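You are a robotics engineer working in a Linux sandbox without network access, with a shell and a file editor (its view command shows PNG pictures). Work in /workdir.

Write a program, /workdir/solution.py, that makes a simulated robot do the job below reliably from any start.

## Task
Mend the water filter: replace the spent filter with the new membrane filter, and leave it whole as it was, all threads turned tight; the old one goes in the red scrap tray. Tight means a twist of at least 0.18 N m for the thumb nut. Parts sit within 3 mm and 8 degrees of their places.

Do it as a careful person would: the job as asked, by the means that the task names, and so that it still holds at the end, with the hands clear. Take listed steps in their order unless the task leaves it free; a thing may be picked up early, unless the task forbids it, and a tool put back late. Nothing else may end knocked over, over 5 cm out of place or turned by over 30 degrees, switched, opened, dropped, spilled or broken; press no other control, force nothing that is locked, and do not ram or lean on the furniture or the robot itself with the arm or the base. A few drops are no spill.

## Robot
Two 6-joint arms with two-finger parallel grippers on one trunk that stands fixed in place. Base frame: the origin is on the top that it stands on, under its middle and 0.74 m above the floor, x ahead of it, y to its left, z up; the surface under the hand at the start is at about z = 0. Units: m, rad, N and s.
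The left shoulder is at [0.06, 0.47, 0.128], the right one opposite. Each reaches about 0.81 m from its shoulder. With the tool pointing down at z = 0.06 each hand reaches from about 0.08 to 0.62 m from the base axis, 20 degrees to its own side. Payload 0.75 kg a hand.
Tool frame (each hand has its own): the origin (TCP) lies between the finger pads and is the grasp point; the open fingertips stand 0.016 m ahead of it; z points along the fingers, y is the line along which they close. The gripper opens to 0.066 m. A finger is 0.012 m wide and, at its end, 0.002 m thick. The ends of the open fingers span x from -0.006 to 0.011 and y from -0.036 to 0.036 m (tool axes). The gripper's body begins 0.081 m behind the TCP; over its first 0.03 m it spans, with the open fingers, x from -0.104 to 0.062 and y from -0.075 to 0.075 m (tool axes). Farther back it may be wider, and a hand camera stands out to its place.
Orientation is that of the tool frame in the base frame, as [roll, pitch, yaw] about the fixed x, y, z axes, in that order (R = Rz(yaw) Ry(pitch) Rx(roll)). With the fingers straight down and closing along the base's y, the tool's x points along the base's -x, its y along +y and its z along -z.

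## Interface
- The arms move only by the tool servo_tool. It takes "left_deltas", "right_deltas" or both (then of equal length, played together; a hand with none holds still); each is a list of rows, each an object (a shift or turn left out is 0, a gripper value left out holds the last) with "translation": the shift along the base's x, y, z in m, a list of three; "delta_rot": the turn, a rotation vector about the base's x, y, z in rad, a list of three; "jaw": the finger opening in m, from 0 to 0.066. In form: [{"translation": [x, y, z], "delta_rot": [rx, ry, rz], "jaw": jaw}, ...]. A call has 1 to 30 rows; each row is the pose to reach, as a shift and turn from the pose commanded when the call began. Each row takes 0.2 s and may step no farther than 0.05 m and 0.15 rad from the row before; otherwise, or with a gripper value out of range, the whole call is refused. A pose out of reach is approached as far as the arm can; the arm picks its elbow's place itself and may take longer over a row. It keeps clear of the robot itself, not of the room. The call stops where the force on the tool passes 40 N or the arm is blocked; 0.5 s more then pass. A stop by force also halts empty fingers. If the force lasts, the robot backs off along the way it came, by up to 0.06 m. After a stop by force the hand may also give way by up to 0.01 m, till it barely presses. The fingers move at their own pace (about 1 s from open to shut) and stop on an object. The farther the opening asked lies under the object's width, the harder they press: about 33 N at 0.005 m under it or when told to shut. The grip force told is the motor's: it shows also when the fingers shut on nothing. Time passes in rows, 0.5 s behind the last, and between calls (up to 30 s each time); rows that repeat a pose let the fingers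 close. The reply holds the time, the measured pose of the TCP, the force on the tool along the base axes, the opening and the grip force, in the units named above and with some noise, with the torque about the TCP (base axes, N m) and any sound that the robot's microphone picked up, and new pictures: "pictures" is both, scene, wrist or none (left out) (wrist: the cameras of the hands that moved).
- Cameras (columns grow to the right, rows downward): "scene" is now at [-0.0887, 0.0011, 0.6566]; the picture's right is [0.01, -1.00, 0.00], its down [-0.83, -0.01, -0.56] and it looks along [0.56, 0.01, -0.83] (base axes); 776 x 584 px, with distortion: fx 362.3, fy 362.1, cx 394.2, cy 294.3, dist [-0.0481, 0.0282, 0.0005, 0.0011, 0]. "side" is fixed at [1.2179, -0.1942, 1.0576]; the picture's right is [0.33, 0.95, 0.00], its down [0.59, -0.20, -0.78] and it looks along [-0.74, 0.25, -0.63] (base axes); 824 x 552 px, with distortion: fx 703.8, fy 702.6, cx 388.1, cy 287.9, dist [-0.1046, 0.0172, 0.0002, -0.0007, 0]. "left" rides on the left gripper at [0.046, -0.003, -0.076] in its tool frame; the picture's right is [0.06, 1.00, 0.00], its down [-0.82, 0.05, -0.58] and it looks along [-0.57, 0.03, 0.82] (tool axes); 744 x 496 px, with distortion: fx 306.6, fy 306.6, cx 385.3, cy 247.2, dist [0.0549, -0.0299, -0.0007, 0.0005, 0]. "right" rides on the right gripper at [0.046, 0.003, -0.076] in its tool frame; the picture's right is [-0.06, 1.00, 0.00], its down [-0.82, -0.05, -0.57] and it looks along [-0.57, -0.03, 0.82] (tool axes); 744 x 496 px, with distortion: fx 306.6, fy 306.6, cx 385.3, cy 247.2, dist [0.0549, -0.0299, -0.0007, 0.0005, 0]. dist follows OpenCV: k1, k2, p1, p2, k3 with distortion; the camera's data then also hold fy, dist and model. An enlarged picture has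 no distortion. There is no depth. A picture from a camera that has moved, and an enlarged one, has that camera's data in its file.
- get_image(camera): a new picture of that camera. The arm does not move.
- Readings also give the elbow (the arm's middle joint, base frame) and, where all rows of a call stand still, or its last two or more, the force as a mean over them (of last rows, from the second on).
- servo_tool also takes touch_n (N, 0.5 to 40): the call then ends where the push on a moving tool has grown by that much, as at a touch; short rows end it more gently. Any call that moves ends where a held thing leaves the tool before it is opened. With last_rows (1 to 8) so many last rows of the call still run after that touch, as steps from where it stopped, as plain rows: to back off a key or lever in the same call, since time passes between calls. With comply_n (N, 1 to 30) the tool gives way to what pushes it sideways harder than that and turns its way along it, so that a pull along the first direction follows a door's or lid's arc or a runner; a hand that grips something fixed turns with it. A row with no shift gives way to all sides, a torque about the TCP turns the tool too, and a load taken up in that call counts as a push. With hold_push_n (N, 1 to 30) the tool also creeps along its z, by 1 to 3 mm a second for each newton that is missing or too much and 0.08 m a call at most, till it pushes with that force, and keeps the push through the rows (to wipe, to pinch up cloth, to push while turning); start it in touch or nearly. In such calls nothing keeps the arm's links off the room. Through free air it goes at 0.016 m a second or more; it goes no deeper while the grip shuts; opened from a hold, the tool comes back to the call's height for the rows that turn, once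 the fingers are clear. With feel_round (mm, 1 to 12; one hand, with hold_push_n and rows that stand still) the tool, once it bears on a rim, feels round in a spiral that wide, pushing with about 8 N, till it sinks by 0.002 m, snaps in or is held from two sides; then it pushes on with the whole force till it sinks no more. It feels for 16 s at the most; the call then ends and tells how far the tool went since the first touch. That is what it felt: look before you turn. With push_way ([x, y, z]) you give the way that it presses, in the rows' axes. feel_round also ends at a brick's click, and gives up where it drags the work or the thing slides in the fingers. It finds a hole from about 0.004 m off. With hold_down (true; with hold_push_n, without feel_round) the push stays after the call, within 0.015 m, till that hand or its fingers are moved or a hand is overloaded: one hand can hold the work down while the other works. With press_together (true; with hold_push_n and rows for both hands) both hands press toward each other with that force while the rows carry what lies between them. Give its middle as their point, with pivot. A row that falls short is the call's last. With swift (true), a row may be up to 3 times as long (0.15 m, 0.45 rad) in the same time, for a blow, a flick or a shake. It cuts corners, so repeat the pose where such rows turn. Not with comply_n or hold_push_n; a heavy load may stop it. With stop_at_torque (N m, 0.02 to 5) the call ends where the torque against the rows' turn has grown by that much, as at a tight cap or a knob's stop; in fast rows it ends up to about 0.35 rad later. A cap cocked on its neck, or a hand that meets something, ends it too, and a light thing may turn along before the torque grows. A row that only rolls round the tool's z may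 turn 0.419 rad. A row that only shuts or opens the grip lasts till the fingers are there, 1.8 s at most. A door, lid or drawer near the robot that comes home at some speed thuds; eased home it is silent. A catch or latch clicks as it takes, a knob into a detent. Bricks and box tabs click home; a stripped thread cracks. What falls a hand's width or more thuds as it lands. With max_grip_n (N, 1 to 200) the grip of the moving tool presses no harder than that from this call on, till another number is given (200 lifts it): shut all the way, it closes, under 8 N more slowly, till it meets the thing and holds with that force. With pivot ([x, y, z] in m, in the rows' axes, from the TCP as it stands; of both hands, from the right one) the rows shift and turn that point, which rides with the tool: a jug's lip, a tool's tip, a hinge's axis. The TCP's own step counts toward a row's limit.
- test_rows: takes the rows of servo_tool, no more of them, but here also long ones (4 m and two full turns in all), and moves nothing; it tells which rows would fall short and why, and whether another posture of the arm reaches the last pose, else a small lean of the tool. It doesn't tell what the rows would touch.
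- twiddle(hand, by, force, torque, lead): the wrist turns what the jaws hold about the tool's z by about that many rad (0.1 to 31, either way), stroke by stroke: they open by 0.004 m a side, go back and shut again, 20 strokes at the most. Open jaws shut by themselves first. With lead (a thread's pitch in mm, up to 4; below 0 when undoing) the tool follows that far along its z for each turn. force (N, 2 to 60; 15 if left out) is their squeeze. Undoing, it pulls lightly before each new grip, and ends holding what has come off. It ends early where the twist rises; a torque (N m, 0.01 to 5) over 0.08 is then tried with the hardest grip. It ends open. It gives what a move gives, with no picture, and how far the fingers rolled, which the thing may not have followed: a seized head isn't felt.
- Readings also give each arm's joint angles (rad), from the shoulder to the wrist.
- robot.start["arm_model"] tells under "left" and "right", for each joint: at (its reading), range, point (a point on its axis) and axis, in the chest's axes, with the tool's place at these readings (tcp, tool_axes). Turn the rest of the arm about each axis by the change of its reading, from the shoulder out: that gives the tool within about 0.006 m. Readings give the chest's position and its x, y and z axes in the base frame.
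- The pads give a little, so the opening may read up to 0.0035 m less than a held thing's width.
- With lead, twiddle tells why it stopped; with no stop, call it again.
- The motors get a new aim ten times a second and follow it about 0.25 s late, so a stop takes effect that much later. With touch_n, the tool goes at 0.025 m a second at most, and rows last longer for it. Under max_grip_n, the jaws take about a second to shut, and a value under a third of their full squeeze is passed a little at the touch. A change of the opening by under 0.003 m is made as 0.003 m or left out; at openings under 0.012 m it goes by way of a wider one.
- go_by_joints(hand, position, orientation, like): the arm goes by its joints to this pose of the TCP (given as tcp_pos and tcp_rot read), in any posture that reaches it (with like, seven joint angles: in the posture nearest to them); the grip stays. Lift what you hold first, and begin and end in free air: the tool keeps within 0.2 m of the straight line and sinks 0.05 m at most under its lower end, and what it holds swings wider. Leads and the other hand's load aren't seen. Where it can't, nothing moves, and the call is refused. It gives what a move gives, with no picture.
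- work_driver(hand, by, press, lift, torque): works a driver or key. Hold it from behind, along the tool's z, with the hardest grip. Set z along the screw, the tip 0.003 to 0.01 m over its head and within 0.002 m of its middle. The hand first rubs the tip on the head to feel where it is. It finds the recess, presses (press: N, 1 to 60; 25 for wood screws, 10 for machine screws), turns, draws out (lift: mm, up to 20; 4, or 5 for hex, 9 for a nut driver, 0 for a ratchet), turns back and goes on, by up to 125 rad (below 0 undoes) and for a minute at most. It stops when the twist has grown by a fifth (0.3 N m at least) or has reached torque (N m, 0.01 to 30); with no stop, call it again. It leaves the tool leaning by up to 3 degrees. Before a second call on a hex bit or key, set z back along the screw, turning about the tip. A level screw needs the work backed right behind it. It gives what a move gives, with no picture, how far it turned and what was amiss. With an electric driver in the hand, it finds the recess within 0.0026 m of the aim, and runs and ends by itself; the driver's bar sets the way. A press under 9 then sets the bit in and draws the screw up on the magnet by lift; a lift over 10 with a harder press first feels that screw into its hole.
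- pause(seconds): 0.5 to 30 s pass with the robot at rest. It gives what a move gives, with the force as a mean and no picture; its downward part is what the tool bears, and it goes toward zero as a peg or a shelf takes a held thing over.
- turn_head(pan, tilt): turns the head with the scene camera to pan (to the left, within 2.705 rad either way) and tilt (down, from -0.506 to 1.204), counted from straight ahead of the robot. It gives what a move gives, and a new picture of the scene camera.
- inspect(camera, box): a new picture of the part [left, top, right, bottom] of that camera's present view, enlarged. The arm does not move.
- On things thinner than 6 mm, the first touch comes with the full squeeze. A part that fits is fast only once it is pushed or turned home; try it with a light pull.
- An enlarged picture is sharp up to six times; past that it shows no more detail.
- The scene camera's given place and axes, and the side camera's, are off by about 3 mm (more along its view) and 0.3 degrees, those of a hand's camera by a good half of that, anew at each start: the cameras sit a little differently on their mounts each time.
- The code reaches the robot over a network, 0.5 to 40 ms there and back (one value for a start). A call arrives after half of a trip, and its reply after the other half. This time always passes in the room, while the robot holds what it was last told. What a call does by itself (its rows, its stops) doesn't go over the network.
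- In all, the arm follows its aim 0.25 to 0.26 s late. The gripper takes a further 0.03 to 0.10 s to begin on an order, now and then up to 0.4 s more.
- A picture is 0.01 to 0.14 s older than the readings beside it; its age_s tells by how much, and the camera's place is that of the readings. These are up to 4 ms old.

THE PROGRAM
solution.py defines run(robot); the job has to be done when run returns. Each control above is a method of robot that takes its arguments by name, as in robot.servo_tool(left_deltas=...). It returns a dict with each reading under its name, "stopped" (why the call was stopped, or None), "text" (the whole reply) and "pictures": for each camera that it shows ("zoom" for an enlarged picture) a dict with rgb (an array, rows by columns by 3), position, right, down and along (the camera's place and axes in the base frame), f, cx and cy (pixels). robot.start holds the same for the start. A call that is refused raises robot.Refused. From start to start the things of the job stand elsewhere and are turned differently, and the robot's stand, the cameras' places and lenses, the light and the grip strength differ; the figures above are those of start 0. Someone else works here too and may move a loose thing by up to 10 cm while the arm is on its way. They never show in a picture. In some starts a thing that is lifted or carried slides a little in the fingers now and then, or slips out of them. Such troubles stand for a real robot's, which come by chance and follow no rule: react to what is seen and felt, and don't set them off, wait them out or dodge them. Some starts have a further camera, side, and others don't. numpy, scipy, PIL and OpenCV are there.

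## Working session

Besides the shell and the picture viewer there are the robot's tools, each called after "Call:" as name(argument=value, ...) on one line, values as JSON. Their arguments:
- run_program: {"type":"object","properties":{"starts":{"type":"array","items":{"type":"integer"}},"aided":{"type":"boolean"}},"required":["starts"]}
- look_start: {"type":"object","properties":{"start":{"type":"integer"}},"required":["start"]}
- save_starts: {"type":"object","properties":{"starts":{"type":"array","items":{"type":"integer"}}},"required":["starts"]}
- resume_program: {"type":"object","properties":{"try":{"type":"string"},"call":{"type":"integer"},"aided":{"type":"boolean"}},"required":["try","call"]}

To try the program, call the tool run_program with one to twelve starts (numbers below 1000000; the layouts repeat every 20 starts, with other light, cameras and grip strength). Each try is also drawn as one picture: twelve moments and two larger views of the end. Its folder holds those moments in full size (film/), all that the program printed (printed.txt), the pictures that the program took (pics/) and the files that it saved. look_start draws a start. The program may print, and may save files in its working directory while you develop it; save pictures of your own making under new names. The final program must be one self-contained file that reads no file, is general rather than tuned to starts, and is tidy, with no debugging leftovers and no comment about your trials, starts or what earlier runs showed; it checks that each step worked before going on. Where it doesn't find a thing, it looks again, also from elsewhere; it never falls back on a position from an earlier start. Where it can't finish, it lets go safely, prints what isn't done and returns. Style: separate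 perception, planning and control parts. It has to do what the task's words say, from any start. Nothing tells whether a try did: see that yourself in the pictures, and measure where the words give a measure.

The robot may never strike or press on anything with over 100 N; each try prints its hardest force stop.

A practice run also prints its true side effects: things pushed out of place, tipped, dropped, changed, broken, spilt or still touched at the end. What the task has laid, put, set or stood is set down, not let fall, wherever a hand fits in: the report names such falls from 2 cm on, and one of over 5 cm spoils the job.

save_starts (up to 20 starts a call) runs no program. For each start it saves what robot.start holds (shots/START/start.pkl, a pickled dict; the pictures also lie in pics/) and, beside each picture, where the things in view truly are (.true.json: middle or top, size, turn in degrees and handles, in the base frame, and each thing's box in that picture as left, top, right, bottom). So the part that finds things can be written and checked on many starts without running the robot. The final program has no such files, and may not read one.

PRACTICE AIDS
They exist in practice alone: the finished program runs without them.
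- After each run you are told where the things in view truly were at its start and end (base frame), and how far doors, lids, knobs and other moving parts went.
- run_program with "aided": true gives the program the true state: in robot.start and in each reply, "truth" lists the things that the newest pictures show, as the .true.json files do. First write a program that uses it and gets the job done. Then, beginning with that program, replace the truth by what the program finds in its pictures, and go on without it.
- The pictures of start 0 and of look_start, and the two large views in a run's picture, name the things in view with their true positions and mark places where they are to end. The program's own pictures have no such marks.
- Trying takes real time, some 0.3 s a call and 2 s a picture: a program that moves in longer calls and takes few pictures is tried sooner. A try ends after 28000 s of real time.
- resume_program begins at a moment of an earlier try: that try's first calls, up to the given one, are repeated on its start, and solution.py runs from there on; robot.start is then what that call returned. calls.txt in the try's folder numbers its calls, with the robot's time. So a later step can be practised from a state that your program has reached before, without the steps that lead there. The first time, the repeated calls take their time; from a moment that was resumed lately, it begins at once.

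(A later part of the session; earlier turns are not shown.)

Call:
run_program(starts=[132,133,134,135,136,137,138,139,140,141,142,143])

```text
start 132: the program ran to its end; ended at 1035 s after 724 calls; force stops 0; side effects: none; picture: runs/023_start132/film.png
truly, at the start (base frame, m): sediment filter middle [0.32, 0.09, 0.098], turned -90.0 degrees; carbon filter middle [0.32, 0.027, 0.098], turned -90.0 degrees; new membrane filter middle [0.31, -0.265, 0.084], turned -90.0 degrees; polishing filter middle [0.32, -0.099, 0.098], turned -90.0 degrees; clamp bar middle [0.32, -0.005, 0.153], turned -90.0 degrees; thumb nut middle [0.32, 0.145, 0.166], turned -90.0 degrees; pipe link middle [0.32, 0.058, 0.175], turned -90.0 degrees; thumb nut middle [0.32, -0.155, 0.166], turned -90.0 degrees; pipe link middle [0.32, -0.068, 0.175], turned -90.0 degrees; spent filter middle [0.32, -0.036, 0.098], turned -90.0 degrees; filter scrap top [0.31, 0.263, 0.013], turned -90.0 degrees; filter rack middle [0.32, -0.005, 0.093], turned -90.0 degrees; blue kit board middle [0.31, -0.005, 0.012], turned -90.0 degrees; red scrap tray middle [0.31, 0.263, 0.027], turned -90.0 degrees; filter leaflet middle [0.57, 0.321, 0.133], turned -91.0 degrees
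truly, at the end (base frame, m): sediment filter middle [0.323, 0.091, 0.098], turned -90.0 degrees; carbon filter middle [0.323, 0.028, 0.098], turned -90.0 degrees; new membrane filter middle [0.323, -0.036, 0.098], turned -93.0 degrees; polishing filter middle [0.323, -0.098, 0.098], turned -90.0 degrees; clamp bar middle [0.324, -0.004, 0.153], turned -90.0 degrees; thumb nut middle [0.323, 0.146, 0.166], turned -78.0 degrees; pipe link middle [0.323, 0.059, 0.175], turned -90.0 degrees; thumb nut middle [0.323, -0.154, 0.166], turned -163.0 degrees; pipe link middle [0.323, -0.067, 0.175], turned -90.0 degrees; spent filter middle [0.31, 0.266, 0.088], turned -90.0 degrees; filter scrap top [0.311, 0.263, 0.013], turned -90.0 degrees; red scrap tray middle [0.311, 0.263, 0.027], turned -90.0 degrees; filter leaflet middle [0.57, 0.321, 0.133], turned -91.0 degrees
The right thumb nut is tight: 0.32 N m.
The left thumb nut is tight: 0.32 N m.
The water filter is mended.

start 133: the program ran to its end; ended at 1017 s after 723 calls; force stops 0; side effects: none; picture: runs/023_start133/film.png
truly, at the start (base frame, m): sediment filter middle [0.27, 0.09, 0.098], turned -90.0 degrees; carbon filter middle [0.27, 0.027, 0.098], turned -90.0 degrees; new membrane filter middle [0.26, -0.265, 0.084], turned -90.0 degrees; polishing filter middle [0.27, -0.099, 0.098], turned -90.0 degrees; clamp bar middle [0.27, -0.005, 0.153], turned -90.0 degrees; thumb nut middle [0.27, 0.145, 0.166], turned -90.0 degrees; pipe link middle [0.27, 0.058, 0.175], turned -90.0 degrees; thumb nut middle [0.27, -0.155, 0.166], turned -90.0 degrees; pipe link middle [0.27, -0.068, 0.175], turned -90.0 degrees; spent filter middle [0.27, -0.036, 0.098], turned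 -90.0 degrees; filter scrap top [0.26, 0.263, 0.013], turned -90.0 degrees; filter rack middle [0.27, -0.005, 0.093], turned -90.0 degrees; blue kit board middle [0.26, -0.005, 0.012], turned -90.0 degrees; red scrap tray middle [0.26, 0.263, 0.027], turned -90.0 degrees; filter leaflet middle [0.525, 0.335, 0.133], turned -87.0 degrees
truly, at the end (base frame, m): sediment filter middle [0.271, 0.09, 0.098], turned -90.0 degrees; carbon filter middle [0.271, 0.027, 0.098], turned -90.0 degrees; new membrane filter middle [0.27, -0.036, 0.098], turned -89.0 degrees; polishing filter middle [0.27, -0.099, 0.098], turned -90.0 degrees; clamp bar middle [0.269, -0.005, 0.153], turned -90.0 degrees; thumb nut middle [0.271, 0.145, 0.166], turned -76.0 degrees; pipe link middle [0.271, 0.058, 0.175], turned -91.0 degrees; thumb nut middle [0.27, -0.155, 0.166], turned -180.0 degrees; pipe link middle [0.27, -0.068, 0.175], turned -89.0 degrees; spent filter middle [0.261, 0.266, 0.088], turned -90.0 degrees; filter scrap top [0.26, 0.263, 0.013], turned -90.0 degrees; red scrap tray middle [0.26, 0.263, 0.027], turned -90.0 degrees; filter leaflet middle [0.525, 0.335, 0.133], turned -87.0 degrees
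The right thumb nut is tight: 0.31 N m.
The left thumb nut is tight: 0.33 N m.
The water filter is mended.

start 134: the program ran to its end; ended at 80 s after 11 calls; force stops 0; side effects: none; picture: runs/023_start134/film.png
truly, at the start (base frame, m): sediment filter middle [0.32, 0.09, 0.098], turned -90.0 degrees; carbon filter middle [0.32, 0.027, 0.098], turned -90.0 degrees; new membrane filter middle [0.31, -0.265, 0.084], turned -90.0 degrees; polishing filter middle [0.32, -0.099, 0.098], turned -90.0 degrees; clamp bar middle [0.32, -0.005, 0.153], turned -90.0 degrees; thumb nut middle [0.32, 0.145, 0.166], turned -90.0 degrees; pipe link middle [0.32, 0.058, 0.175], turned -90.0 degrees; thumb nut middle [0.32, -0.155, 0.166], turned -90.0 degrees; pipe link middle [0.32, -0.068, 0.175], turned -90.0 degrees; spent filter middle [0.32, -0.036, 0.098], turned -90.0 degrees; filter scrap top [0.31, 0.263, 0.013], turned -90.0 degrees; filter rack middle [0.32, -0.005, 0.093], turned -90.0 degrees; blue kit board middle [0.31, -0.005, 0.012], turned -90.0 degrees; red scrap tray middle [0.31, 0.263, 0.027], turned -90.0 degrees; filter leaflet middle [0.578, 0.325, 0.133], turned -93.0 degrees
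truly, at the end (base frame, m): sediment filter middle [0.32, 0.09, 0.098], turned -90.0 degrees; carbon filter middle [0.32, 0.027, 0.098], turned -90.0 degrees; new membrane filter middle [0.31, -0.265, 0.084], turned -90.0 degrees; polishing filter middle [0.32, -0.099, 0.098], turned -90.0 degrees; clamp bar middle [0.32, -0.005, 0.153], turned -90.0 degrees; thumb nut middle [0.32, 0.145, 0.166], turned -90.0 degrees; pipe link middle [0.32, 0.058, 0.175], turned -90.0 degrees; thumb nut middle [0.32, -0.155, 0.166], turned -90.0 degrees; pipe link middle [0.32, -0.068, 0.175], turned -90.0 degrees; spent filter middle [0.32, -0.036, 0.098], turned -90.0 degrees; filter scrap top [0.31, 0.263, 0.013], turned -90.0 degrees; red scrap tray middle [0.31, 0.263, 0.027], turned -90.0 degrees; filter leaflet middle [0.578, 0.325, 0.133], turned -93.0 degrees
While trying to look the kit over: the rack is not seen.
While trying to look the kit over: the rack is not seen.
While trying to look the kit over: the rack is not seen.
While trying to look the kit over: the rack is not seen.
While trying to look the kit over: the rack is not seen.
While trying to look the kit over: the rack is not seen.
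Not done: look the kit over; pull the right pipe link off; pull the left pipe link off; unscrew the left thumb nut; unscrew the right thumb nut; lift the clamp bar off; put the spent filter in the scrap tray; put the new filter in; turn its label to the front; put the clamp bar back; put the right thumb nut on; screw the right thumb nut tight; put the left thumb nut on; screw the left thumb nut tight; push the left pipe link on; push the right pipe link on; clear the hands.

start 135: the program ran to its end; ended at 1029 s after 712 calls; force stops 0; side effects: none; picture: runs/023_start135/film.png
truly, at the start (base frame, m): sediment filter middle [0.32, 0.09, 0.098], turned -90.0 degrees; carbon filter middle [0.32, 0.027, 0.098], turned -90.0 degrees; new membrane filter middle [0.31, -0.265, 0.084], turned -90.0 degrees; polishing filter middle [0.32, -0.099, 0.098], turned -90.0 degrees; clamp bar middle [0.32, -0.005, 0.153], turned -90.0 degrees; thumb nut middle [0.32, 0.145, 0.166], turned -90.0 degrees; pipe link middle [0.32, 0.058, 0.175], turned -90.0 degrees; thumb nut middle [0.32, -0.155, 0.166], turned -90.0 degrees; pipe link middle [0.32, -0.068, 0.175], turned -90.0 degrees; spent filter middle [0.32, -0.036, 0.098], turned -90.0 degrees; filter scrap top [0.31, 0.263, 0.013], turned -90.0 degrees; filter rack middle [0.32, -0.005, 0.093], turned -90.0 degrees; blue kit board middle [0.31, -0.005, 0.012], turned -90.0 degrees; red scrap tray middle [0.31, 0.263, 0.027], turned -90.0 degrees; filter leaflet middle [0.574, 0.34, 0.133], turned -89.0 degrees
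truly, at the end (base frame, m): sediment filter middle [0.321, 0.089, 0.098], turned -90.0 degrees; carbon filter middle [0.321, 0.026, 0.098], turned -90.0 degrees; new membrane filter middle [0.32, -0.037, 0.098], turned -93.0 degrees; polishing filter middle [0.32, -0.1, 0.098], turned -90.0 degrees; clamp bar middle [0.32, -0.005, 0.153], turned -90.0 degrees; thumb nut middle [0.321, 0.145, 0.166], turned -75.0 degrees; pipe link middle [0.321, 0.058, 0.175], turned -91.0 degrees; thumb nut middle [0.32, -0.155, 0.166], turned -157.0 degrees; pipe link middle [0.32, -0.068, 0.175], turned -89.0 degrees; spent filter middle [0.305, 0.262, 0.088], turned -90.0 degrees; filter scrap top [0.31, 0.263, 0.013], turned -90.0 degrees; red scrap tray middle [0.31, 0.263, 0.027], turned -90.0 degrees; filter leaflet middle [0.574, 0.34, 0.133], turned -89.0 degrees
The right thumb nut is tight: 0.35 N m.
The left thumb nut is tight: 0.32 N m.
The water filter is mended.

start 136: the program ran to its end; ended at 1035 s after 720 calls; force stops 0; side effects: none; picture: runs/023_start136/film.png
truly, at the start (base frame, m): sediment filter middle [0.32, 0.09, 0.098], turned -90.0 degrees; carbon filter middle [0.32, 0.027, 0.098], turned -90.0 degrees; new membrane filter middle [0.348, -0.227, 0.084], turned -24.0 degrees; polishing filter middle [0.32, -0.099, 0.098], turned -90.0 degrees; clamp bar middle [0.32, -0.005, 0.153], turned -90.0 degrees; thumb nut middle [0.32, 0.145, 0.166], turned -90.0 degrees; pipe link middle [0.32, 0.058, 0.175], turned -90.0 degrees; thumb nut middle [0.32, -0.155, 0.166], turned -90.0 degrees; pipe link middle [0.32, -0.068, 0.175], turned -90.0 degrees; spent filter middle [0.32, -0.036, 0.098], turned -90.0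 degrees; filter scrap top [0.31, 0.263, 0.013], turned -90.0 degrees; filter rack middle [0.32, -0.005, 0.093], turned -90.0 degrees; blue kit board middle [0.31, -0.005, 0.012], turned -90.0 degrees; red scrap tray middle [0.31, 0.263, 0.027], turned -90.0 degrees; filter leaflet middle [0.581, 0.331, 0.133], turned -90.0 degrees
truly, at the end (base frame, m): sediment filter middle [0.321, 0.089, 0.098], turned -90.0 degrees; carbon filter middle [0.321, 0.026, 0.098], turned -90.0 degrees; new membrane filter middle [0.321, -0.037, 0.098], turned -90.0 degrees; polishing filter middle [0.321, -0.1, 0.098], turned -90.0 degrees; clamp bar middle [0.322, -0.006, 0.153], turned -90.0 degrees; thumb nut middle [0.322, 0.145, 0.166], turned -58.0 degrees; pipe link middle [0.321, 0.058, 0.175], turned -90.0 degrees; thumb nut middle [0.321, -0.155, 0.166], turned -162.0 degrees; pipe link middle [0.321, -0.068, 0.175], turned -90.0 degrees; spent filter middle [0.311, 0.265, 0.088], turned -91.0 degrees; filter scrap top [0.311, 0.263, 0.013], turned -90.0 degrees; red scrap tray middle [0.311, 0.263, 0.027], turned -90.0 degrees; filter leaflet middle [0.581, 0.331, 0.133], turned -90.0 degrees
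The right thumb nut is tight: 0.33 N m.
The left thumb nut is tight: 0.36 N m.
While trying to push the left pipe link on: the left pipe link is not seen in its place.
The water filter is mended.

start 137: the program ran to its end; ended at 1052 s after 742 calls; force stops 0; side effects: none; picture: runs/023_start137/film.png
truly, at the start (base frame, m): sediment filter middle [0.32, 0.09, 0.098], turned -90.0 degrees; carbon filter middle [0.32, 0.027, 0.098], turned -90.0 degrees; new membrane filter middle [0.354, -0.233, 0.084], turned 38.0 degrees; polishing filter middle [0.32, -0.099, 0.098], turned -90.0 degrees; clamp bar middle [0.32, -0.005, 0.153], turned -90.0 degrees; thumb nut middle [0.32, 0.145, 0.166], turned -90.0 degrees; pipe link middle [0.32, 0.058, 0.175], turned -90.0 degrees; thumb nut middle [0.32, -0.155, 0.166], turned -90.0 degrees; pipe link middle [0.32, -0.068, 0.175], turned -90.0 degrees; spent filter middle [0.32, -0.036, 0.098], turned -90.0 degrees; filter scrap top [0.31, 0.263, 0.013], turned -90.0 degrees; filter rack middle [0.32, -0.005, 0.093], turned -90.0 degrees; blue kit board middle [0.31, -0.005, 0.012], turned -90.0 degrees; red scrap tray middle [0.31, 0.263, 0.027], turned -90.0 degrees; filter leaflet middle [0.58, 0.315, 0.133], turned -89.0 degrees
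truly, at the end (base frame, m): sediment filter middle [0.32, 0.091, 0.098], turned -90.0 degrees; carbon filter middle [0.32, 0.028, 0.098], turned -90.0 degrees; new membrane filter middle [0.32, -0.036, 0.098], turned -90.0 degrees; polishing filter middle [0.32, -0.098, 0.098], turned -90.0 degrees; clamp bar middle [0.319, -0.005, 0.153], turned -90.0 degrees; thumb nut middle [0.32, 0.146, 0.166], turned -61.0 degrees; pipe link middle [0.32, 0.059, 0.175], turned -90.0 degrees; thumb nut middle [0.321, -0.154, 0.166], turned -147.0 degrees; pipe link middle [0.32, -0.067, 0.175], turned -89.0 degrees; spent filter middle [0.308, 0.266, 0.088], turned -91.0 degrees; filter scrap top [0.31, 0.263, 0.013], turned -90.0 degrees; red scrap tray middle [0.31, 0.263, 0.027], turned -90.0 degrees; filter leaflet middle [0.58, 0.315, 0.133], turned -89.0 degrees
The right thumb nut is tight: 0.28 N m.
The left thumb nut is tight: 0.33 N m.
The water filter is mended.

start 138: the program ran to its end; ended at 978 s after 666 calls; force stops 0; side effects: none; picture: runs/023_start138/film.png
truly, at the start (base frame, m): sediment filter middle [0.32, 0.09, 0.098], turned -90.0 degrees; carbon filter middle [0.32, 0.027, 0.098], turned -90.0 degrees; new membrane filter middle [0.31, -0.265, 0.084], turned -90.0 degrees; polishing filter middle [0.32, -0.099, 0.098], turned -90.0 degrees; clamp bar middle [0.32, -0.005, 0.153], turned -90.0 degrees; thumb nut middle [0.32, 0.145, 0.166], turned -90.0 degrees; pipe link middle [0.32, 0.058, 0.175], turned -90.0 degrees; thumb nut middle [0.32, -0.155, 0.166], turned -90.0 degrees; pipe link middle [0.32, -0.068, 0.175], turned -90.0 degrees; spent filter middle [0.32, -0.036, 0.098], turned -90.0 degrees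; filter scrap top [0.31, 0.263, 0.013], turned -90.0 degrees; filter rack middle [0.32, -0.005, 0.093], turned -90.0 degrees; blue kit board middle [0.31, -0.005, 0.012], turned -90.0 degrees; red scrap tray middle [0.31, 0.263, 0.027], turned -90.0 degrees; filter leaflet middle [0.58, 0.294, 0.133], turned -90.0 degrees
truly, at the end (base frame, m): sediment filter middle [0.322, 0.09, 0.098], turned -90.0 degrees; carbon filter middle [0.321, 0.027, 0.098], turned -90.0 degrees; new membrane filter middle [0.321, -0.036, 0.098], turned -90.0 degrees; polishing filter middle [0.321, -0.099, 0.098], turned -90.0 degrees; clamp bar middle [0.321, -0.006, 0.153], turned -90.0 degrees; thumb nut middle [0.322, 0.145, 0.166], turned -77.0 degrees; pipe link middle [0.321, 0.058, 0.175], turned -90.0 degrees; thumb nut middle [0.321, -0.155, 0.166], turned -155.0 degrees; pipe link middle [0.321, -0.068, 0.175], turned -90.0 degrees; spent filter middle [0.31, 0.265, 0.088], turned -91.0 degrees; filter scrap top [0.311, 0.263, 0.013], turned -90.0 degrees; red scrap tray middle [0.311, 0.263, 0.027], turned -90.0 degrees; filter leaflet middle [0.58, 0.294, 0.133], turned -90.0 degrees
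The right thumb nut is tight: 0.33 N m.
The left thumb nut is tight: 0.33 N m.
The water filter is mended.

start 139: the program ran to its end; ended at 969 s after 665 calls; force stops 0; side effects: none; picture: runs/023_start139/film.png
truly, at the start (base frame, m): sediment filter middle [0.32, 0.09, 0.098], turned -90.0 degrees; carbon filter middle [0.32, 0.027, 0.098], turned -90.0 degrees; new membrane filter middle [0.359, -0.285, 0.084], turned 151.0 degrees; polishing filter middle [0.32, -0.099, 0.098], turned -90.0 degrees; clamp bar middle [0.32, -0.005, 0.153], turned -90.0 degrees; thumb nut middle [0.32, 0.145, 0.166], turned -90.0 degrees; pipe link middle [0.32, 0.058, 0.175], turned -90.0 degrees; thumb nut middle [0.32, -0.155, 0.166], turned -90.0 degrees; pipe link middle [0.32, -0.068, 0.175], turned -90.0 degrees; spent filter middle [0.32, -0.036, 0.098], turned -90.0 degrees; filter scrap top [0.31, 0.263, 0.013], turned -90.0 degrees; filter rack middle [0.32, -0.005, 0.093], turned -90.0 degrees; blue kit board middle [0.31, -0.005, 0.012], turned -90.0 degrees; red scrap tray middle [0.31, 0.263, 0.027], turned -90.0 degrees; filter leaflet middle [0.585, 0.339, 0.133], turned -90.0 degrees
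truly, at the end (base frame, m): sediment filter middle [0.321, 0.089, 0.098], turned -90.0 degrees; carbon filter middle [0.321, 0.026, 0.098], turned -90.0 degrees; new membrane filter middle [0.32, -0.037, 0.098], turned -89.0 degrees; polishing filter middle [0.321, -0.1, 0.098], turned -90.0 degrees; clamp bar middle [0.321, -0.006, 0.153], turned -90.0 degrees; thumb nut middle [0.322, 0.145, 0.166], turned -75.0 degrees; pipe link middle [0.321, 0.058, 0.175], turned -91.0 degrees; thumb nut middle [0.32, -0.155, 0.166], turned -171.0 degrees; pipe link middle [0.321, -0.068, 0.175], turned -90.0 degrees; spent filter middle [0.309, 0.264, 0.088], turned -90.0 degrees; filter scrap top [0.31, 0.263, 0.013], turned -90.0 degrees; red scrap tray middle [0.31, 0.263, 0.027], turned -90.0 degrees; filter leaflet middle [0.585, 0.339, 0.133], turned -90.0 degrees
The right thumb nut is tight: 0.33 N m.
The left thumb nut is tight: 0.33 N m.
The water filter is mended.

start 140: the program ran to its end; ended at 984 s after 695 calls; force stops 0; side effects: none; picture: runs/023_start140/film.png
truly, at the start (base frame, m): sediment filter middle [0.32, 0.09, 0.098], turned -90.0 degrees; carbon filter middle [0.32, 0.027, 0.098], turned -90.0 degrees; new membrane filter middle [0.31, -0.265, 0.084], turned -90.0 degrees; polishing filter middle [0.32, -0.099, 0.098], turned -90.0 degrees; clamp bar middle [0.32, -0.005, 0.153], turned -90.0 degrees; thumb nut middle [0.32, 0.145, 0.166], turned -90.0 degrees; pipe link middle [0.32, 0.058, 0.175], turned -90.0 degrees; thumb nut middle [0.32, -0.155, 0.166], turned -90.0 degrees; pipe link middle [0.32, -0.068, 0.175], turned -90.0 degrees; spent filter middle [0.32, -0.036, 0.098], turned -90.0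 degrees; filter scrap top [0.31, 0.263, 0.013], turned -90.0 degrees; filter rack middle [0.32, -0.005, 0.093], turned -90.0 degrees; blue kit board middle [0.31, -0.005, 0.012], turned -90.0 degrees; red scrap tray middle [0.31, 0.263, 0.027], turned -90.0 degrees; filter leaflet middle [0.583, 0.344, 0.133], turned -91.0 degrees
truly, at the end (base frame, m): sediment filter middle [0.321, 0.09, 0.098], turned -90.0 degrees; carbon filter middle [0.321, 0.027, 0.098], turned -90.0 degrees; new membrane filter middle [0.321, -0.037, 0.098], turned -89.0 degrees; polishing filter middle [0.321, -0.099, 0.098], turned -90.0 degrees; clamp bar middle [0.322, -0.004, 0.153], turned -90.0 degrees; thumb nut middle [0.321, 0.145, 0.166], turned -80.0 degrees; pipe link middle [0.321, 0.058, 0.175], turned -90.0 degrees; thumb nut middle [0.321, -0.155, 0.166], turned -179.0 degrees; pipe link middle [0.321, -0.068, 0.175], turned -89.0 degrees; spent filter middle [0.308, 0.265, 0.088], turned -90.0 degrees; filter scrap top [0.31, 0.263, 0.013], turned -90.0 degrees; red scrap tray middle [0.31, 0.263, 0.027], turned -90.0 degrees; filter leaflet middle [0.583, 0.344, 0.133], turned -91.0 degrees
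The right thumb nut is tight: 0.32 N m.
While trying to put the left thumb nut on: the left thumb nut is not seen in its place.
The left thumb nut is tight: 0.33 N m.
The water filter is mended.

start 141: the program ran to its end; ended at 1082 s after 743 calls; force stops 0; side effects: none; picture: runs/023_start141/film.png
truly, at the start (base frame, m): sediment filter middle [0.27, 0.09, 0.098], turned -90.0 degrees; carbon filter middle [0.27, 0.027, 0.098], turned -90.0 degrees; new membrane filter middle [0.26, -0.265, 0.084], turned -90.0 degrees; polishing filter middle [0.27, -0.099, 0.098], turned -90.0 degrees; clamp bar middle [0.27, -0.005, 0.153], turned -90.0 degrees; thumb nut middle [0.27, 0.145, 0.166], turned -90.0 degrees; pipe link middle [0.27, 0.058, 0.175], turned -90.0 degrees; thumb nut middle [0.27, -0.155, 0.166], turned -90.0 degrees; pipe link middle [0.27, -0.068, 0.175], turned -90.0 degrees; spent filter middle [0.27, -0.036, 0.098], turned -90.0 degrees; filter scrap top [0.26, 0.263, 0.013], turned -90.0 degrees; filter rack middle [0.27, -0.005, 0.093], turned -90.0 degrees; blue kit board middle [0.26, -0.005, 0.012], turned -90.0 degrees; red scrap tray middle [0.26, 0.263, 0.027], turned -90.0 degrees; filter leaflet middle [0.535, 0.318, 0.133], turned -91.0 degrees
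truly, at the end (base frame, m): sediment filter middle [0.272, 0.091, 0.098], turned -90.0 degrees; carbon filter middle [0.272, 0.028, 0.098], turned -90.0 degrees; new membrane filter middle [0.272, -0.036, 0.098], turned -91.0 degrees; polishing filter middle [0.272, -0.098, 0.098], turned -90.0 degrees; clamp bar middle [0.271, -0.005, 0.153], turned -90.0 degrees; thumb nut middle [0.272, 0.146, 0.166], turned -80.0 degrees; pipe link middle [0.272, 0.059, 0.175], turned -90.0 degrees; thumb nut middle [0.272, -0.154, 0.166], turned 179.0 degrees; pipe link middle [0.272, -0.067, 0.175], turned -91.0 degrees; spent filter middle [0.258, 0.266, 0.088], turned -90.0 degrees; filter scrap top [0.261, 0.263, 0.013], turned -90.0 degrees; red scrap tray middle [0.261, 0.263, 0.027], turned -90.0 degrees; filter leaflet middle [0.535, 0.318, 0.133], turned -91.0 degrees
The right thumb nut is tight: 0.33 N m.
The left thumb nut is tight: 0.34 N m.
While trying to push the left pipe link on: the left pipe link is not seen in its place.
While trying to push the left pipe link on: the left hand has no free way to [0.272 0.051 0.223].
The water filter is mended.

start 142: the program ran to its end; ended at 991 s after 678 calls; force stops 0; side effects: none; picture: runs/023_start142/film.png
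truly, at the start (base frame, m): sediment filter middle [0.32, 0.09, 0.098], turned -90.0 degrees; carbon filter middle [0.32, 0.027, 0.098], turned -90.0 degrees; new membrane filter middle [0.31, -0.265, 0.084], turned -90.0 degrees; polishing filter middle [0.32, -0.099, 0.098], turned -90.0 degrees; clamp bar middle [0.32, -0.005, 0.153], turned -90.0 degrees; thumb nut middle [0.32, 0.145, 0.166], turned -90.0 degrees; pipe link middle [0.32, 0.058, 0.175], turned -90.0 degrees; thumb nut middle [0.32, -0.155, 0.166], turned -90.0 degrees; pipe link middle [0.32, -0.068, 0.175], turned -90.0 degrees; spent filter middle [0.32, -0.036, 0.098], turned -90.0 degrees; filter scrap top [0.31, 0.263, 0.013], turned -90.0 degrees; filter rack middle [0.32, -0.005, 0.093], turned -90.0 degrees; blue kit board middle [0.31, -0.005, 0.012], turned -90.0 degrees; red scrap tray middle [0.31, 0.263, 0.027], turned -90.0 degrees; filter leaflet middle [0.565, 0.325, 0.133], turned -90.0 degrees
truly, at the end (base frame, m): sediment filter middle [0.322, 0.09, 0.098], turned -90.0 degrees; carbon filter middle [0.322, 0.027, 0.098], turned -90.0 degrees; new membrane filter middle [0.321, -0.037, 0.098], turned -91.0 degrees; polishing filter middle [0.321, -0.099, 0.098], turned -90.0 degrees; clamp bar middle [0.321, -0.006, 0.153], turned -90.0 degrees; thumb nut middle [0.322, 0.145, 0.166], turned -76.0 degrees; pipe link middle [0.322, 0.058, 0.175], turned -90.0 degrees; thumb nut middle [0.321, -0.155, 0.166], turned 164.0 degrees; pipe link middle [0.322, -0.068, 0.175], turned -89.0 degrees; spent filter middle [0.31, 0.265, 0.088], turned -90.0 degrees; filter scrap top [0.311, 0.263, 0.013], turned -90.0 degrees; red scrap tray middle [0.311, 0.263, 0.027],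 turned -90.0 degrees; filter leaflet middle [0.565, 0.325, 0.133], turned -90.0 degrees
The right thumb nut is tight: 0.34 N m.
The left thumb nut is tight: 0.25 N m.
The water filter is mended.

start 143: the program ran to its end; ended at 994 s after 710 calls; force stops 0; side effects: none; picture: runs/023_start143/film.png
truly, at the start (base frame, m): sediment filter middle [0.32, 0.09, 0.098], turned -90.0 degrees; carbon filter middle [0.32, 0.027, 0.098], turned -90.0 degrees; new membrane filter middle [0.31, -0.265, 0.084], turned -90.0 degrees; polishing filter middle [0.32, -0.099, 0.098], turned -90.0 degrees; clamp bar middle [0.32, -0.005, 0.153], turned -90.0 degrees; thumb nut middle [0.32, 0.145, 0.166], turned -90.0 degrees; pipe link middle [0.32, 0.058, 0.175], turned -90.0 degrees; thumb nut middle [0.32, -0.155, 0.166], turned -90.0 degrees; pipe link middle [0.32, -0.068, 0.175], turned -90.0 degrees; spent filter middle [0.32, -0.036, 0.098], turned -90.0 degrees; filter scrap top [0.31, 0.263, 0.013], turned -90.0 degrees; filter rack middle [0.32, -0.005, 0.093], turned -90.0 degrees; blue kit board middle [0.31, -0.005, 0.012], turned -90.0 degrees; red scrap tray middle [0.31, 0.263, 0.027], turned -90.0 degrees; filter leaflet middle [0.576, 0.331, 0.133], turned -92.0 degrees
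truly, at the end (base frame, m): sediment filter middle [0.321, 0.09, 0.098], turned -90.0 degrees; carbon filter middle [0.321, 0.027, 0.098], turned -90.0 degrees; new membrane filter middle [0.32, -0.037, 0.098], turned -88.0 degrees; polishing filter middle [0.321, -0.099, 0.098], turned -90.0 degrees; clamp bar middle [0.321, -0.004, 0.153], turned -90.0 degrees; thumb nut middle [0.321, 0.145, 0.166], turned -73.0 degrees; pipe link middle [0.321, 0.058, 0.175], turned -90.0 degrees; thumb nut middle [0.321, -0.155, 0.166], turned 180.0 degrees; pipe link middle [0.321, -0.068, 0.175], turned -89.0 degrees; spent filter middle [0.306, 0.267, 0.088], turned -90.0 degrees; filter scrap top [0.31, 0.263, 0.013], turned -90.0 degrees; red scrap tray middle [0.31, 0.263, 0.027], turned -90.0 degrees; filter leaflet middle [0.576, 0.331, 0.133], turned -92.0 degrees
The right thumb nut is tight: 0.34 N m.
The left thumb nut is tight: 0.35 N m.
The water filter is mended.
```

```bash
cd /workdir; ls runs/023_start134 runs/023_start134/pics; cat runs/023_start134/calls.txt | cut -c1-150; cat runs/023_start134/pics/*scene*.json | head -c 1200; cat src/c_vision.py
```

```text
runs/023_start134:
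calls.txt
film
film.png
pics
printed.txt
solution.py

runs/023_start134/pics:
000_left.json
000_left.png
000_right.json
000_right.png
000_scene.json
000_scene.png
000_side.json
000_side.png
001_scene.json
001_scene.png
005_scene.json
005_scene.png
009_scene.json
009_scene.png
010_scene.json
010_scene.png
011_scene.json
011_scene.png
012_scene.json
012_scene.png
013_scene.json
013_scene.png
1 0.2 s get_image
2 15.5 s servo_tool
3 18.7 s servo_tool
4 18.7 s get_image
5 31.6 s go_by_joints
6 32.4 s go_by_joints
7 32.4 s get_image
8 44.0 s get_image
9 57.7 s get_image
10 68.9 s get_image
11 80.3 s get_image
{"position": [-0.0787, 0.0054, 0.6713], "right": [0.0659, -0.9978, 0.0], "down": [-0.7031, -0.0464, -0.7096], "along": [0.7081, 0.0467, -0.7046], "f": 330.3, "cx": 394.2, "cy": 294.3, "fy": 330.2, "dist": [-0.0481, 0.0282, 0.0005, 0.0011, 0], "model": "radial", "age_s": 0.1}{"position": [-0.0787, 0.0054, 0.6713], "right": [0.0659, -0.9978, 0.0], "down": [-0.7031, -0.0464, -0.7096], "along": [0.7081, 0.0467, -0.7046], "f": 330.3, "cx": 394.2, "cy": 294.3, "fy": 330.2, "dist": [-0.0481, 0.0282, 0.0005, 0.0011, 0], "model": "radial", "age_s": 0.117}{"position": [-0.0787, 0.0054, 0.6713], "right": [0.0658, -0.9978, 0.0], "down": [-0.7031, -0.0464, -0.7096], "along": [0.7081, 0.0467, -0.7046], "f": 330.3, "cx": 394.2, "cy": 294.3, "fy": 330.2, "dist": [-0.0481, 0.0282, 0.0005, 0.0011, 0], "model": "radial", "age_s": 0.116}{"position": [-0.0787, 0.0054, 0.6713], "right": [0.0659, -0.9978, 0.0], "down": [-0.7031, -0.0464, -0.7096], "along": [0.7081, 0.0467, -0.7046], "f": 330.3, "cx": 394.2, "cy": 294.3, "fy": 330.2, "dist": [-0.0481, 0.0282, 0.0005, 0.0011, 0], "model": "radial", "age_s": 0.1}{"position": [-0.0787, 0.0054, 0.6713], "right": [0.0659, -0.9978, 0.0], "down": [-0.7031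, -0.04
# ======================================================================================
# Perception: pictures, and fitting the solids' outlines to them
# ======================================================================================

class View:
    """A picture with its lens and its white balance. Points and rays are in the camera's frame."""

    def __init__(self, picture, gains):
        self.rgb = np.ascontiguousarray(picture["rgb"]).astype(np.float32)
        self.gains = gains
        self.size = np.array(self.rgb.shape[1::-1])
        self.focal = np.array([picture["f"], picture.get("fy") or picture["f"]], float)
        self.centre = np.array([picture["cx"], picture["cy"]], float) - 0.5
        self.bend = np.array(picture["dist"], float) if picture.get("dist") is not None else np.zeros(5)
        axes = np.array([picture["right"], picture["down"], picture["along"]], float).T
        self.told = pose(picture["position"], Rotation.from_matrix(axes).as_matrix())
        self.place = self.told.copy()

    def distorted(self, flat):
        k1, k2, p1, p2, k3 = self.bend
        x, y = flat[..., 0], flat[..., 1]
        r2 = np.minimum(x * x + y * y, 2.6)
        radial = 1 + r2 * (k1 + r2 * (k2 + r2 * k3))
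        return np.stack([x * radial + 2 * p1 * x * y + p2 * (r2 + 2 * x * x),
                         y * radial + p1 * (r2 + 2 * y * y) + 2 * p2 * x * y], axis=-1)

    def project(self, points):
        flat = points[..., :2] / np.maximum(points[..., 2:], 1e-4)
        return self.distorted(flat) * self.focal + self.centre

    def rays(self, pixels):
        bent = (np.asarray(pixels, float) - self.centre) / self.focal
        flat = bent
        for _ in range(6 if self.bend.any() else 0):
            flat = flat + bent - self.distorted(flat)
        return unit(np.concatenate([flat, np.ones_like(flat[..., :1])], axis=-1))

    def pixels_of(self, world_points):
        return self.project(apply(inverse(self.place), world_points))

    def contains(self, pixels, margin=3):
        return np.all((pixels > margin) & (pixels < self.size - 1 - margin), axis=-1)

    def colours(self, pixels):
        count = pixels.size // 2
        sheet = np.resize(np.asarray(pixels, np.float32), (count // 512 + 1, 512, 2))
        found = cv2.remap(self.rgb, sheet, None, cv2.INTER_LINEAR, borderMode=cv2.BORDER_REPLICATE)
        return found.reshape(-1, 3)[:count].reshape(pixels.shape[:-1] + (3,))

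    def features(self, colours):
        """The features of some of the picture's colours, without its cast; what is overexposed stays white."""
        return colour_features(np.minimum(colours * self.gains, 255 * self.gains.min()))


class Camera:
    def __init__(self, robot, name):
        self.robot, self.name = robot, name
        first = robot.start["pictures"][name]
        self.gains = white_balance(first["rgb"])
        self.first_place = View(first, self.gains).told

    def picture(self):
        return View(self.robot.get_image(camera=self.name)["pictures"][self.name], self.gains)

    def enlarged(self, box):
        return View(self.robot.inspect(camera=self.name, box=box)["pictures"]["zoom"], self.gains)


def colour_features(rgb):
    """Redness, blueness and brightness, all on a log scale."""
    logs = np.log(np.asarray(rgb, np.float32) + 12)
    return np.stack([logs[..., 0] - logs[..., 1], logs[..., 2] - logs[..., 1], logs.max(-1)], axis=-1)


def white_balance(rgb):
    """The gains that take a camera's colour cast out, by a picture that shows the table and the mat."""
    colours = cv2.resize(np.asarray(rgb), None, fx=0.25, fy=0.25, interpolation=cv2.INTER_AREA).reshape(-1, 3)
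    features = colour_features(colours[colours.max(axis=1) < 250])
    tints = [features[features[:, 2] > darkest, :2] - usual for usual, darkest in PLAIN_COLOURS]
    tint = np.zeros(2)
    for spread in np.geomspace(0.1, 0.03, 8):
        weights = [np.exp(-0.5 * (norm(each - tint) / spread) ** 2) for each in tints]
        tint = np.mean([(weight @ each + tint) / (weight.sum() + 1) for weight, each in zip(weights, tints)], axis=0)
    return np.exp(-1.07 * np.array([tint[0], 0, tint[1]], np.float32))


def likeness(features, material):
    """From 0 to 1: how well colours suit a material (an index, or one index for each colour)."""
    red, blue, red_spread, blue_spread, darkest, brightest = np.moveaxis(MATERIAL_TABLE[material], -1, 0)
    outside = np.maximum(np.maximum(darkest - features[..., 2], features[..., 2] - brightest), 0)
    return np.exp(-0.5 * (((features[..., 0] - red) / red_spread) ** 2
                          + ((features[..., 1] - blue) / blue_spread) ** 2 + (outside / 0.18) ** 2))


def cast(view, bodies, rays):
    """For each ray: the distance to the first solid, its material and the number of its body."""
    depth = np.full(len(rays), np.inf)
    material = np.full(len(rays), MATERIAL["unknown"])
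    owner = np.full(len(rays), -1)
    for number, body in enumerate(bodies):
        camera = inverse(body.place) @ view.place
        eye, local = camera[:3, 3], rays @ camera[:3, :3].T
        for solid in body.solids:
            offset = solid.middle - eye
            near = np.flatnonzero(offset @ offset - np.maximum(local @ offset, 0) ** 2 <= solid.radius ** 2)
            if len(near):
                reach = solid.hit(eye, local[near])
                closer = reach < depth[near]
                near = near[closer]
                depth[near], material[near], owner[near] = reach[closer], MATERIAL[solid.material], number
                if solid.label:
                    height = eye[2] + depth[near] * local[near, 2]
                    material[near[(height > solid.label[0]) & (height < solid.label[1])]] = MATERIAL["unknown"]
    return depth, material, owner


class Outline:
    """The points of the bodies' edges (or of 'only' some) that a view shows between two materials."""

    def __init__(self, view, bodies, spacing=4.0, only=None):
        points, steps, owners, solids = [], [], [], []
        for number, body in enumerate(bodies):
            eye = apply(inverse(body.place), view.place[:3, 3])
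            for index, solid in enumerate(body.solids if only is None or body in only else []):
                local, step = solid.edges(eye)
                points.append(local)
                steps.append(step)
                owners.append(np.full(len(local), number))
                solids.append(np.full(len(local), index))
        self.view, self.bodies = view, bodies
        self.points, self.owner, self.solid = np.vstack(points), np.concatenate(owners), np.concatenate(solids)
        seen = self.in_camera()
        pixels = view.project(seen)
        along = view.project(self.in_camera(self.points + np.vstack(steps))) - pixels
        length = norm(along) * (view.contains(pixels) & (seen[:, 2] > 0.4 * norm(seen)))
        keep = np.flatnonzero(np.diff(np.floor(np.cumsum(length) / spacing), prepend=0) > 0)
        normal = unit(along[keep]) @ np.array([[0, 1], [-1, 0]])
        probes = pixels[keep, None] + normal[:, None] * np.array([-2.4, -0.6, 0, 0.6, 2.4])[:, None]
        depth, material, _ = (a.reshape(-1, 5) for a in cast(view, bodies, view.rays(probes.reshape(-1, 2))))
        clear = ((depth[:, 2] > norm(seen[keep]) - 0.6 * MM) & (material[:, 1] != material[:, 3])
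                 & (material[:, 0] == material[:, 1]) & (material[:, 3] == material[:, 4])
                 & np.all(material != MATERIAL["hidden"], axis=1))
        self.index = keep = keep[clear]
        self.points, self.owner, self.solid = self.points[keep], self.owner[keep], self.solid[keep]
        self.pixels, self.normal, self.sides = pixels[keep], normal[clear], material[clear][:, [0, 4]]

    def in_camera(self, points=None):
        points = self.points if points is None else points
        frames = np.array([inverse(self.view.place) @ body.place for body in self.bodies])[self.owner]
        return np.einsum("nij,nj->ni", frames[:, :3, :3], points) + frames[:, :3, 3]

    def offsets(self):
        """How far each point has moved along its normal since the outline was made, in pixels."""
        return np.sum((self.view.project(self.in_camera()) - self.pixels) * self.normal, axis=1)

    def search(self, reach, keep=3):
        """Finds the likeliest steps of colour across each edge, within so many pixels."""
        pad = 5
        half = int(2 * reach) + pad
        across = np.arange(-half, half + 1) * 0.5
        line = self.pixels[:, None] + self.normal[:, None] * across[:, None]
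        aside = self.normal[:, None, ::-1] * (1, -1)
        profile = sum(self.view.colours(line + k * aside) for k in (-1, 0, 1)) / 3
        slope = norm(profile[:, pad + 1:-pad + 3] + profile[:, pad:-pad + 2]
                     - profile[:, pad - 2:-pad] - profile[:, pad - 3:-pad - 1]) / 2
        before, middle, after = slope[:, :-2], slope[:, 1:-1], slope[:, 2:]
        features = self.view.features(profile)
        suits = (np.sqrt(likeness(features[:, 1:-2 * pad + 1], self.sides[:, :1]) + 0.002)
                 * np.sqrt(likeness(features[:, 2 * pad - 1:-1], self.sides[:, 1:]) + 0.002))
        score = suits * middle ** 2 / (middle ** 2 + 18 ** 2)
        score *= (middle >= before) & (middle > after) & self.view.contains(line[:, pad:-pad], 1)
        where = across[pad:-pad] + 0.25 * (before - after) / np.minimum(before - 2 * middle + after, -1e-6)
        best = np.argsort(-score, axis=1)[:, :keep]
        self.found, self.score = np.take_along_axis(where, best, 1), np.take_along_axis(score, best, 1)

    def match(self, blur):
        """For each point the miss to its likeliest step, in pixels, and how sure that is (0 to 1)."""
        miss = self.found - self.offsets()[:, None]
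        weight = self.score / (1 + (miss / (2 * blur)) ** 2) ** 2
        best = np.argmax(weight, axis=1)[:, None]
        return np.take_along_axis(miss, best, 1)[:, 0], np.take_along_axis(weight, best, 1)[:, 0]

    def gradients(self):
        """The points in the world, and the change of their offsets with a shift of them."""
        seen = self.in_camera()
        base = self.view.project(seen)
        slopes = [np.sum((self.view.project(seen + 1e-5 * axis) - base) * self.normal, axis=1) / 1e-5
                  for axis in np.eye(3)]
        return apply(self.view.place, seen), np.array(slopes).T @ self.view.place[:3, :3].T


class Freedom:
    """Views and bodies that may move as one, about a frame. 'spread' is how far, along and about its axes:
    six deviations, or the root of their covariance. Steps are counted in spreads."""

    def __init__(self, members, frame, spread):
        self.members = members
        self.frame = frame.copy()
        self.spread = np.diag(spread) if np.ndim(spread) == 1 else spread
        self.moved = np.zeros(6)
        self.cover = self.spread @ self.spread.T

    def move(self, step):
        shift, spin = np.split(self.spread @ step, 2)
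        after = tidied(self.frame @ pose(shift, turn(spin)))
        for member in self.members:
            member.place = tidied(after @ inverse(self.frame) @ member.place)
        self.frame = after
        self.moved += step

    def columns(self, outline, points, slopes):
        sign = np.array([body in self.members for body in outline.bodies], float)[outline.owner]
        sign -= outline.view in self.members
        axes = self.frame[:3, :3]
        return sign[:, None] * np.c_[slopes @ axes, np.cross(points - self.frame[:3, 3], slopes) @ axes] @ self.spread


class Layout:
    """Where some views and bodies are, so that they can be put back there."""

    def __init__(self, things):
        self.places = [(thing, thing.place) for thing in things]

    def restore(self):
        for thing, place in self.places:
            thing.place = place


def sweep(view, bodies, freedom, reach, only=None):
    """Tries many steps within a freedom's spread at once, and makes the one that meets most edges."""
    outline = Outline(view, bodies, 4.0, only)
    if len(outline.points):
        outline.search(reach, keep=4)
        steps = np.random.default_rng(0).normal(size=(1500, 6)) * np.linspace(0, 1.3, 1500)[:, None]
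        offsets = steps @ freedom.columns(outline, *outline.gradients()).T
        met = outline.score / (1 + ((outline.found - offsets[..., None]) / (1 + reach / 12)) ** 2)
        freedom.move(steps[np.argmax(met.max(axis=2).sum(axis=1))])


def fit(sights, freedoms, reaches=(12, 4), only=None):
    """Moves the freedoms till the outlines lie on the edges of the pictures; sights are (view, bodies)."""
    outlines = []
    for reach in reaches:
        outlines = [Outline(view, bodies, 4.0 if reach < 6 else 6.0, only) for view, bodies in sights]
        outlines = [outline for outline in outlines if len(outline.points)]
        for outline in outlines:
            outline.search(reach)
        for blur in np.geomspace(reach / 2, max(reach / 10, 0.4), 6):
            matrix, pull = np.eye(6 * len(freedoms)), -np.concatenate([freedom.moved for freedom in freedoms])
            for outline in outlines:
                miss, weight = outline.match(blur)
                points, slopes = outline.gradients()
                rows = np.hstack([freedom.columns(outline, points, slopes) for freedom in freedoms])
                weighted = rows.T * weight / (3 * blur) ** 2
                matrix += weighted @ rows
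                pull += weighted @ miss
            cover = np.linalg.inv(matrix)
            for number, freedom in enumerate(freedoms):
                own = slice(6 * number, 6 * number + 6)
                freedom.move(cover[own] @ pull)
                freedom.cover = freedom.spread @ cover[own, own] @ freedom.spread.T
    return outlines


def on_edges(outlines, bodies):
    """For each point of the bodies' outlines, whether it lies on a fitting edge."""
    hits = [np.zeros(0, bool)]
    for outline in outlines:
        miss, weight = outline.match(0.8)
        mine = np.array([body in bodies for body in outline.bodies])[outline.owner]
        hits.append(((np.abs(miss) < 1.2) & (weight > 0.1))[mine])
    return np.concatenate(hits)


def agreement(outlines, bodies):
    """The share of the bodies' outline that lies on fitting edges, and the number of such points."""
    hits = on_edges(outlines, bodies)
    return (float(hits.mean()) if len(hits) else 0.0), int(hits.sum())


def coarse_turn(view, bodies, reach):
    """The view's place, turned by up to so many radians till the colours lie where the bodies put them."""
    rays = view.rays(grid(np.arange(6, view.size[0], 12.0), np.arange(6, view.size[1], 12.0)))
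    _, material, _ = cast(view, bodies, rays)
    known = material > MATERIAL["hidden"]
    rays, material = rays[known], material[known]
    small = cv2.resize(view.rgb, None, fx=0.25, fy=0.25, interpolation=cv2.INTER_AREA)
    features = view.features(small)
    maps = np.array([likeness(features, m) for m in range(len(MATERIALS))])
    maps = (maps + 0.03) / (maps.mean(axis=(1, 2), keepdims=True) + 0.03)
    maps = np.log(maps) * (likeness(features, MATERIAL["black"]) < 0.5)
    maps = np.pad(maps, ((0, 0), (1, 1), (1, 1)))
    best, span = np.zeros(3), reach
    while span > 0.25 * DEG:
        steps = np.linspace(-span, span, 7)
        trials = best + grid(steps, steps, steps)
        cells = view.project(rays @ Rotation.from_rotvec(trials).as_matrix()) / 4 + 1.125
        columns = np.clip(cells[..., 0].astype(int), 0, maps.shape[2] - 1)
        rows = np.clip(cells[..., 1].astype(int), 0, maps.shape[1] - 1)
        best, span = trials[np.argmax(maps[material, rows, columns].sum(axis=1))], span * 0.4
    return view.place @ pose(rotation=turn(best))


def unlike_table(features, material):
    """From 0 to 1: how well colours stand out as a material's from the pale table, as this picture shows that."""
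    told = MATERIAL_TABLE[MATERIAL["table"], :2]
    pale = np.minimum(3 * likeness(features, MATERIAL["table"]), 1)
    table = np.median(features[pale > 0.9, :2], axis=0) if np.mean(pale > 0.9) > 0.15 else told
    way = MATERIAL_TABLE[material, :2] - told
    return 1 - pale * np.clip(1.3 - 2 * (features[..., :2] - table) @ way / (way @ way), 0, 1)


class Evidence:
    """Where a picture shows a material that the known bodies do not account for."""

    CELL = 3

    def __init__(self, view, bodies, material):
        small = cv2.resize(view.rgb, tuple(view.size // self.CELL), interpolation=cv2.INTER_AREA)
        self.view, self.scale = view, view.size / small.shape[1::-1]
        cells = grid(np.arange(small.shape[1]), np.arange(small.shape[0]))
        depth, known, _ = cast(view, bodies, view.rays((cells + 0.5) * self.scale - 0.5))
        self.depth, known = depth.reshape(small.shape[:2]), known.reshape(small.shape[:2])
        features, sought = view.features(small), MATERIAL[material]
        self.wanted = np.minimum(3 * likeness(features, sought), 1) * unlike_table(features, sought)
        self.odds = self.wanted - likeness(features, known) * (known > MATERIAL["table"]) * self.wanted

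    def score(self, points, normals, size):
        """How well sets of surface points (the last two axes) lie in a patch of that material, about so large."""
        facing = np.sum((self.view.place[:3, 3] - points) * normals, axis=-1) > 0
        seen = apply(inverse(self.view.place), points)
        pixels = self.view.project(seen)
        window = int(3 * size / np.median(norm(seen)) * self.view.focal[0] / self.CELL) + 3
        odds = self.odds - 0.7 * cv2.blur(self.wanted, (window, window))
        column, row = np.moveaxis(np.clip(pixels / self.scale, 0, np.array(odds.shape[::-1]) - 1).astype(int), -1, 0)
        shown = self.view.contains(pixels) & (seen[..., 2] > 0) & (self.depth[row, column] > norm(seen) - 8 * MM)
        return np.sum(odds[row, column] * shown * facing, axis=-1) / (1 + np.sum(facing, axis=-1))


def shown_colours(view, bodies, points):
    """The colour features at points of the bodies' surfaces, and which of them the view shows."""
    seen = apply(inverse(view.place), points)
    pixels = view.project(seen)
    shown = view.contains(pixels) & (seen[:, 2] > 0) & (cast(view, bodies, unit(seen))[0] > norm(seen) - 2 * MM)
    return view.features(view.colours(pixels)), shown
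```

Call:
save_starts(starts=[134])

```text
shots/134: start.pkl, pics/000_scene.true.json, pics/000_right.true.json, pics/000_left.true.json, pics/000_side.true.json
```

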